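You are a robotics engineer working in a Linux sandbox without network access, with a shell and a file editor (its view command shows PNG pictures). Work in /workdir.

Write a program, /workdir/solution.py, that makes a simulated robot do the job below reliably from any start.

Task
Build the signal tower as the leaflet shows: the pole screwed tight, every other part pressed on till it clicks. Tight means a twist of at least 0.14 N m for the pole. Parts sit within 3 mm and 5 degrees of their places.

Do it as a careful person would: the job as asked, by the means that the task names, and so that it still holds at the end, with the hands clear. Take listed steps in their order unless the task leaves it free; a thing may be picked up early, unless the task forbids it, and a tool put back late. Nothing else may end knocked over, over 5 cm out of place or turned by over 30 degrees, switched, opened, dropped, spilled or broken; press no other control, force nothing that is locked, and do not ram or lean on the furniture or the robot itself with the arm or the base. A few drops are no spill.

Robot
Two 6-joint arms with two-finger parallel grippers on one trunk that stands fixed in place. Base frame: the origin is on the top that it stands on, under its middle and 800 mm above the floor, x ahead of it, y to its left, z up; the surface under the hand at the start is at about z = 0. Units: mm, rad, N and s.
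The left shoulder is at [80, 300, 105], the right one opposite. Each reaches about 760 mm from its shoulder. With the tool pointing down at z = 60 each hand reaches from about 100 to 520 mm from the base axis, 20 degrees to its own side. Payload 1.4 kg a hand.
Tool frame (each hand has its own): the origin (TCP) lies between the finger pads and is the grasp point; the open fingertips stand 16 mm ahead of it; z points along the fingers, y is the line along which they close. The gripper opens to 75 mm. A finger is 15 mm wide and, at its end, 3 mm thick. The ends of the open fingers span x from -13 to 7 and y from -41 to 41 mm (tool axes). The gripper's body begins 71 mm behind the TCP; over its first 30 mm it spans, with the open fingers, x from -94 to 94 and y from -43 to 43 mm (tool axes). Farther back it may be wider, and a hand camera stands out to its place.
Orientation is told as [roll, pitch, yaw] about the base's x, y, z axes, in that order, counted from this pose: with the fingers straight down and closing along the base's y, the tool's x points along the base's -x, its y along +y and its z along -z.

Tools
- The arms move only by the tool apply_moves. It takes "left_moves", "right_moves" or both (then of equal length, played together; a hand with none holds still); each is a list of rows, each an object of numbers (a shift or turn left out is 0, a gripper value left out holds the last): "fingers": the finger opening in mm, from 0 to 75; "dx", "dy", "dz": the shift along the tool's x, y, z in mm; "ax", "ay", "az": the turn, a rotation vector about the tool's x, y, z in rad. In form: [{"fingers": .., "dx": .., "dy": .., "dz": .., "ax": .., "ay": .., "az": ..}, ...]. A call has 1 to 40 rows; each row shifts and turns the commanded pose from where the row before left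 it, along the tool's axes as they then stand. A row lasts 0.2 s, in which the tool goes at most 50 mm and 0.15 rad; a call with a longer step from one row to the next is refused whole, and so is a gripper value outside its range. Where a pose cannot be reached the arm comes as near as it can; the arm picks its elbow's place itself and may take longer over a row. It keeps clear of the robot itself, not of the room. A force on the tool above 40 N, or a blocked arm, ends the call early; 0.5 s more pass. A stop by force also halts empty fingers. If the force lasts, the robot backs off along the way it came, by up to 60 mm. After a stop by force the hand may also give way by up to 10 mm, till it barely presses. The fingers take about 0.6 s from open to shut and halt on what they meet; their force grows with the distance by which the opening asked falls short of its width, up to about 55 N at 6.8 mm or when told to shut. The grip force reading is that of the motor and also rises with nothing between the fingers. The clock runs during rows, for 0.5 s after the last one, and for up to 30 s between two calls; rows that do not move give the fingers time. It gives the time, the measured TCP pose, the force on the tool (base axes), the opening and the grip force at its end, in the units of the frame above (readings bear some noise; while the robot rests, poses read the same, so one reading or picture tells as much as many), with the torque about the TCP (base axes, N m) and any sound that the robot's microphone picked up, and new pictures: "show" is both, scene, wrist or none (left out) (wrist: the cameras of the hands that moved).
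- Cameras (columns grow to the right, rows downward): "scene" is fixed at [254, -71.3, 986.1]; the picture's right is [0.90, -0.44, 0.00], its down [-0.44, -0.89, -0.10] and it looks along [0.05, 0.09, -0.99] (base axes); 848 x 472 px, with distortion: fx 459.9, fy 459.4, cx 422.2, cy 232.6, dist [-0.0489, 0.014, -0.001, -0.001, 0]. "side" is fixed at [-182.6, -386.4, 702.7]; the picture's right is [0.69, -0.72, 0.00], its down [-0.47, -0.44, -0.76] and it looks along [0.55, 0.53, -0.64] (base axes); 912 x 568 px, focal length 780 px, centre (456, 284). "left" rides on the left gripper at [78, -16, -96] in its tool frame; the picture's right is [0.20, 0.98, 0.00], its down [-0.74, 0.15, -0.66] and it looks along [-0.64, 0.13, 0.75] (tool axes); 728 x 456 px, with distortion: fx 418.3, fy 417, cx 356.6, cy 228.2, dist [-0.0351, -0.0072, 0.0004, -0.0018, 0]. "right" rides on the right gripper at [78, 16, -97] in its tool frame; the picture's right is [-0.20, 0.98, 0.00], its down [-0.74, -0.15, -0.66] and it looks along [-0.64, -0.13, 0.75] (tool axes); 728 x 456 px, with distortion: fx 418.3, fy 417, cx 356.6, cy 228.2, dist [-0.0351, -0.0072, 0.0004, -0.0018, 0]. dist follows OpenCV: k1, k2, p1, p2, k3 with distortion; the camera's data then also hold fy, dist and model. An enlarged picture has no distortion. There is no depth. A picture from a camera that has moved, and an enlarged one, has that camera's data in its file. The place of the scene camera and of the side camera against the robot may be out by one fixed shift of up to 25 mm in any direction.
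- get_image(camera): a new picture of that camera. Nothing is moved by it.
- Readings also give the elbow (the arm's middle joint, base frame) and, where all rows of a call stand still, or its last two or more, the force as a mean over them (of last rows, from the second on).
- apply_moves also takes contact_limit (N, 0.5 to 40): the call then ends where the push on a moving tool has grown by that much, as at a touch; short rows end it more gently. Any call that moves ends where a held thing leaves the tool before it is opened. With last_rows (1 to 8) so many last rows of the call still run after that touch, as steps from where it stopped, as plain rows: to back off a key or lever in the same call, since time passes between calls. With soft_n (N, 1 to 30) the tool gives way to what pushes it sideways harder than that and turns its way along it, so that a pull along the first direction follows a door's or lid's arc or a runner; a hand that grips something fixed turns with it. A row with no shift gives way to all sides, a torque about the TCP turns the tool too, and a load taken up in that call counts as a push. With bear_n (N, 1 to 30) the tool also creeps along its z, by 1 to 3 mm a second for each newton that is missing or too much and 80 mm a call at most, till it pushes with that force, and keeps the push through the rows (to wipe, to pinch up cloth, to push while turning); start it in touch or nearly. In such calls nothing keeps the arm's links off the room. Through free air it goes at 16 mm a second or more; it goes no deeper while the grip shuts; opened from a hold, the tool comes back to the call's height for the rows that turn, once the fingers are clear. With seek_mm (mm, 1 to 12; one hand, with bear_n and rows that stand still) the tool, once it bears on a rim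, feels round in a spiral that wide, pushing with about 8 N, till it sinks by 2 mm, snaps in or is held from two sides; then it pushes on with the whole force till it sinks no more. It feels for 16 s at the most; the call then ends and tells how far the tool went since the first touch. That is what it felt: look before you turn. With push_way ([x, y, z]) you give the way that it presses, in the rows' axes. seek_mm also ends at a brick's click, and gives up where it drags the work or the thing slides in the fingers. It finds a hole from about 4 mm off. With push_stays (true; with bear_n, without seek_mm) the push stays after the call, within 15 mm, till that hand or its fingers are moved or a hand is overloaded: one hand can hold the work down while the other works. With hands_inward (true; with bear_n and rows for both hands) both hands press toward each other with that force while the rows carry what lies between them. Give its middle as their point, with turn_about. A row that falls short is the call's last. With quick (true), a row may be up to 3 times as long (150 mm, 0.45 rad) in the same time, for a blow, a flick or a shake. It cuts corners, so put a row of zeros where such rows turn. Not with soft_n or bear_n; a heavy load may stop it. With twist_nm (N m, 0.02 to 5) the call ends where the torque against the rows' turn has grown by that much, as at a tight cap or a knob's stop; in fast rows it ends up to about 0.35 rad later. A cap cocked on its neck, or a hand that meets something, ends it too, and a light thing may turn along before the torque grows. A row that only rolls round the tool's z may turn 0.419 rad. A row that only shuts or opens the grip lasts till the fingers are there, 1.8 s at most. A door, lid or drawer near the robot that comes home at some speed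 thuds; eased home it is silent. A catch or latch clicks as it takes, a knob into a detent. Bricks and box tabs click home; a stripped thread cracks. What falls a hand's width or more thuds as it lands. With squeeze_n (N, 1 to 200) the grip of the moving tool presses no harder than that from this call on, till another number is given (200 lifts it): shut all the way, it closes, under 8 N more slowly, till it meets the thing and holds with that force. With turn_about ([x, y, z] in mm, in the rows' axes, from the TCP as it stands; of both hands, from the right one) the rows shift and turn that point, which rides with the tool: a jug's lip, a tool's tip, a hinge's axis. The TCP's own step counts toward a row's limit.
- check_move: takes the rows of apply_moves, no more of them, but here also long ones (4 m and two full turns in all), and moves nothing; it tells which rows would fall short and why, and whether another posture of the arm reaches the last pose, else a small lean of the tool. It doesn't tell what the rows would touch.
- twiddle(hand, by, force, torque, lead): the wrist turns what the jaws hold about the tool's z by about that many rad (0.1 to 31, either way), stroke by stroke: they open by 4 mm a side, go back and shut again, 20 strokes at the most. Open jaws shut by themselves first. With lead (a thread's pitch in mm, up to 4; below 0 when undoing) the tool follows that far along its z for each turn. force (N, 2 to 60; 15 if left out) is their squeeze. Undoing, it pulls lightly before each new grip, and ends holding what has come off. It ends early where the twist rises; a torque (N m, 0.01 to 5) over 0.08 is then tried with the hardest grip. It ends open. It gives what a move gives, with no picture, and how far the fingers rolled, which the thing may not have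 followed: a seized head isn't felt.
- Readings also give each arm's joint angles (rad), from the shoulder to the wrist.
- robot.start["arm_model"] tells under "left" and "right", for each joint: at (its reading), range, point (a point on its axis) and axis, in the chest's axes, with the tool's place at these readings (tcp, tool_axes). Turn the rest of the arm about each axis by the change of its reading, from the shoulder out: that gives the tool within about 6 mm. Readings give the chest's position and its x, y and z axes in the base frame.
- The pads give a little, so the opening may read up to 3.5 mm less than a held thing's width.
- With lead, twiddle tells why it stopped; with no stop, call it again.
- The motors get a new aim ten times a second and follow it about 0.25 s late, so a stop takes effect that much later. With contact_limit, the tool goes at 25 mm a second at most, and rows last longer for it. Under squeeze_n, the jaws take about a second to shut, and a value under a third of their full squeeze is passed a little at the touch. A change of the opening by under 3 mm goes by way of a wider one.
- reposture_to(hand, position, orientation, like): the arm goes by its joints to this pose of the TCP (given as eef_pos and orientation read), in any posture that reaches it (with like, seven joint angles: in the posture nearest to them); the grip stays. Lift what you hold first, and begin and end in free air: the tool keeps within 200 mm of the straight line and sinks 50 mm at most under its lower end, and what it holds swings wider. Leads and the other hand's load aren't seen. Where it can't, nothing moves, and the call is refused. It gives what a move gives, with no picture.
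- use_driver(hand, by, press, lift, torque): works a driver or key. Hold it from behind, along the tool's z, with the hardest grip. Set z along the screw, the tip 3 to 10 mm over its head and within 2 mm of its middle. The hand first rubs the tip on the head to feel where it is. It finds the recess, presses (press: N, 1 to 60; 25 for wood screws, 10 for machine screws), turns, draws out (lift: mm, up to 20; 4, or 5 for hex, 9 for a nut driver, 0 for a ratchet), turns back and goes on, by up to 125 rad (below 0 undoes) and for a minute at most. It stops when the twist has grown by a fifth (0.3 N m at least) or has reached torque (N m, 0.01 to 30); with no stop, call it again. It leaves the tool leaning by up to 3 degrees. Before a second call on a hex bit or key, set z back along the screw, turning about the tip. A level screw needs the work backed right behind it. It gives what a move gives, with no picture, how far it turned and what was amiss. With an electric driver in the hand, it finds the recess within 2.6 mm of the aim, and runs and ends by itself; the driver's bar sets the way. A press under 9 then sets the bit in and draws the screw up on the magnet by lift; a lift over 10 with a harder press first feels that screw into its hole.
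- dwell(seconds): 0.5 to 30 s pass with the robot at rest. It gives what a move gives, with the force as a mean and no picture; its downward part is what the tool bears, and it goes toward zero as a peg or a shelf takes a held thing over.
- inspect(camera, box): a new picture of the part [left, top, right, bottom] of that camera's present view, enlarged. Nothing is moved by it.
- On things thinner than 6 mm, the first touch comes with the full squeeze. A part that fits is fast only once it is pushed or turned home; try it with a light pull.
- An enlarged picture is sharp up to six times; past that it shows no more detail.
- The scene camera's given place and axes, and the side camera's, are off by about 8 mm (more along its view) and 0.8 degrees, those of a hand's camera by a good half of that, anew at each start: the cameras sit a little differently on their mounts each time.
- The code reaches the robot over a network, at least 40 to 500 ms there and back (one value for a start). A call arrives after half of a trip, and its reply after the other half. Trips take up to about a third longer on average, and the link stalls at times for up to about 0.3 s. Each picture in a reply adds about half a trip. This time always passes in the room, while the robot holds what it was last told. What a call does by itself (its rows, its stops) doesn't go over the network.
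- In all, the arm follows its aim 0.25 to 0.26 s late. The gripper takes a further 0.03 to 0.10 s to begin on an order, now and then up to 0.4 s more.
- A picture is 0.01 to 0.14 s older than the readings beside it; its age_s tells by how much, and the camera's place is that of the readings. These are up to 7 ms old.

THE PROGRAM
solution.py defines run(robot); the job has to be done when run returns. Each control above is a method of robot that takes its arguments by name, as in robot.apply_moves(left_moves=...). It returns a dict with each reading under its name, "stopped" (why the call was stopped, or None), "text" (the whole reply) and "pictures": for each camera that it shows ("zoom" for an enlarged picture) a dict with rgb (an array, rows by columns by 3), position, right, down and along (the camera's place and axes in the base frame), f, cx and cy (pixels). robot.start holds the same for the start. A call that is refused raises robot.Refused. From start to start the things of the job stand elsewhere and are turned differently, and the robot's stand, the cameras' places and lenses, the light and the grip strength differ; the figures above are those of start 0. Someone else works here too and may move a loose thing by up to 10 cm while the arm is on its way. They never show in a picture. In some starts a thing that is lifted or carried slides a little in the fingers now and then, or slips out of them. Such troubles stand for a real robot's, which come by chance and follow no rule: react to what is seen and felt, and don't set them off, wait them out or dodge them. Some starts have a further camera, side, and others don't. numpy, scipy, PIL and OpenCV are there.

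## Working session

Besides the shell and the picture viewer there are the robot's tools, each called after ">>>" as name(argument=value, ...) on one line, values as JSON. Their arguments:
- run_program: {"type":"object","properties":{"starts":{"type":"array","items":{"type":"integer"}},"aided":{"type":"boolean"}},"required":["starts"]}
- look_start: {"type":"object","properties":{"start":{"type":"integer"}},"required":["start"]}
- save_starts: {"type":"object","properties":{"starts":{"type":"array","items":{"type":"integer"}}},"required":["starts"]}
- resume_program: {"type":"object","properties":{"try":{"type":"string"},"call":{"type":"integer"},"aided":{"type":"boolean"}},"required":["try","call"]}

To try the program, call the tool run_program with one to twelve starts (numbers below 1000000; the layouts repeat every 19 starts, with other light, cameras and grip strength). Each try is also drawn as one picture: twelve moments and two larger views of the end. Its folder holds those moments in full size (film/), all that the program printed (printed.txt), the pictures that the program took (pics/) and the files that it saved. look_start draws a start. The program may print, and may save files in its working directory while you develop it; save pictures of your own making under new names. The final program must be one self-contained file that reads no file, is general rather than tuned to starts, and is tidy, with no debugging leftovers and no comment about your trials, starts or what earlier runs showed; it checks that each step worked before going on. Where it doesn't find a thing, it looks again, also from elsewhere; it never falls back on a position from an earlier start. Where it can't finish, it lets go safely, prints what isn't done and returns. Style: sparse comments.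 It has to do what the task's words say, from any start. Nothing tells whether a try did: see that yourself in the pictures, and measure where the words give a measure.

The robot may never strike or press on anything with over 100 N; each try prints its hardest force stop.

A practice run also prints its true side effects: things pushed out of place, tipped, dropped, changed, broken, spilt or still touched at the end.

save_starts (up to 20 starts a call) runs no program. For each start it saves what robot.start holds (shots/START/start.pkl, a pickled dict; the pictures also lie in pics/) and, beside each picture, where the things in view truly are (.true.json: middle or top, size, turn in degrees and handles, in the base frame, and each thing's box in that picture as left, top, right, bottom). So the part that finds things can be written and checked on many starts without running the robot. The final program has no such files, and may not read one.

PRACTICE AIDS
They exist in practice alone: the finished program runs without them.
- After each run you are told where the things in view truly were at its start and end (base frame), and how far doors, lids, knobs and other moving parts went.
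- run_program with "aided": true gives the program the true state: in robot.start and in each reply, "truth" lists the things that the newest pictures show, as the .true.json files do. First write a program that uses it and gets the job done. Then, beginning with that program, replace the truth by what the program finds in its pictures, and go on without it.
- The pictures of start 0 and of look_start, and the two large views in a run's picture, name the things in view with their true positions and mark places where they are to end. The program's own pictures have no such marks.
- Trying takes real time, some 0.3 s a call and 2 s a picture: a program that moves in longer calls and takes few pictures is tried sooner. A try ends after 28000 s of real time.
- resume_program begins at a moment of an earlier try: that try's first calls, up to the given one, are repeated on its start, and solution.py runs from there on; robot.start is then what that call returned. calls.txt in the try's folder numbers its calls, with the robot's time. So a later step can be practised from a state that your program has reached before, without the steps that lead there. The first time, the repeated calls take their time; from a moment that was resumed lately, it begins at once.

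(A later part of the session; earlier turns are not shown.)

View /workdir/v/see.png

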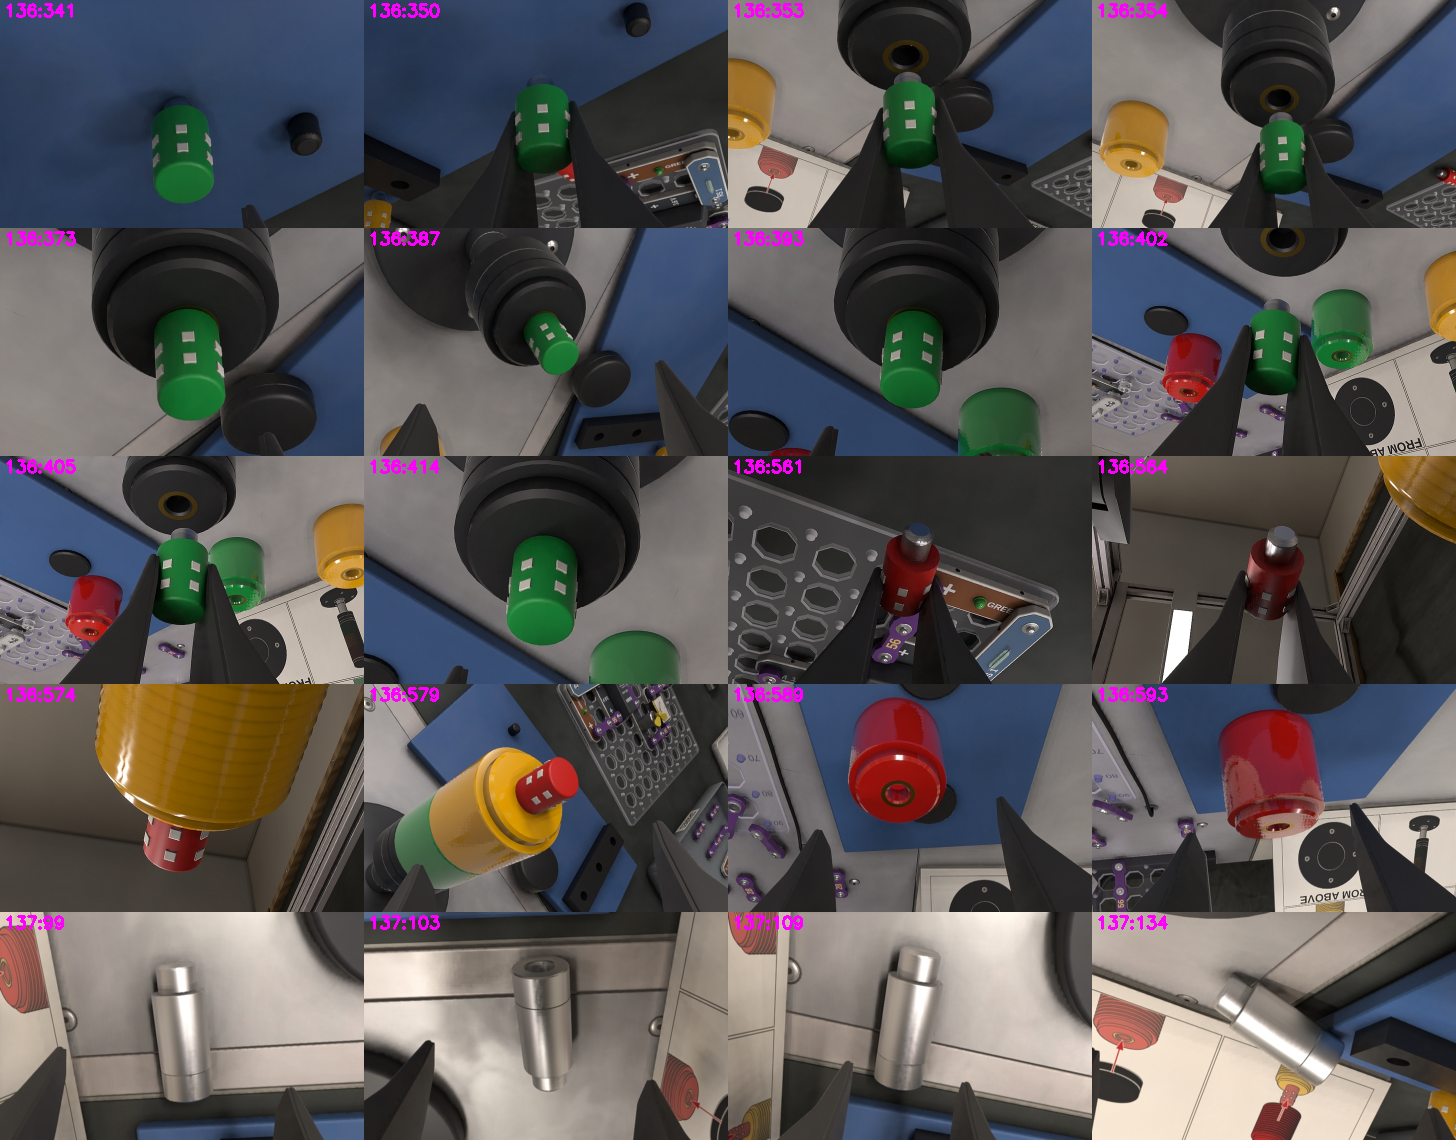

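```bash
cd /workdir && cmp solution.py runs/041_start152/solution.py && echo same && python -m py_compile solution.py && wc -l solution.py && grep -nE "open\(|imwrite|\.save\(|pickle|truth|np\.load|imread" solution.py; grep -nE "^\s*(import|from) " solution.py; grep -n "#" solution.py | head -60; ls runs | tail -25
```

```text
same
1728 solution.py
2:import re
3:from copy import copy
4:from dataclasses import dataclass
5:from functools import lru_cache
6:from operator import itemgetter
8:import cv2
9:import numpy as np
10:from scipy import ndimage
11:from scipy.optimize import least_squares
12:from scipy.spatial.transform import Rotation
71:# ---------------------------------------------------------------- kinematics
121:# ---------------------------------------------------------------- shapes
231:# Along the tool's z: the x of a finger's slanted edge, and the finger's thickness. Its straight edge is at x = 7.
246:# ---------------------------------------------------------------- vision
651:# ---------------------------------------------------------------- arms
653:# How far an arm may differ from its data: joint offsets, base shift, the camera's shift and turn, and its focal length.
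834:# ---------------------------------------------------------------- the table from above
1032:# ---------------------------------------------------------------- paths and grasps
1034:# Balls that fill a finger (x, z, radius) and the rest of the left hand (x, y, z, radius), in the tool's frame.
1042:# Where a part's axis may cross the pads (x, z, cost), and at which of its heights.
1291:# ---------------------------------------------------------------- the job
1295:# By how much a held part's place on the tower lies nearer to the hand's camera, and higher, than it looks.
1328:    # ------------------------------------------------------------ calibration
1369:    # ------------------------------------------------------------ finding and taking a part
1540:    # ------------------------------------------------------------ putting a part on
1666:    # ------------------------------------------------------------ the whole job
037_start114
038_start114
039_start114
039_start117
039_start118
040_start119
040_start120
040_start121
040_start122
040_start124
040_start125
040_start126
040_start127
040_start128
040_start133
041_start134
041_start135
041_start136
041_start137
041_start142
041_start148
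041_start149
041_start150
041_start151
041_start152
```

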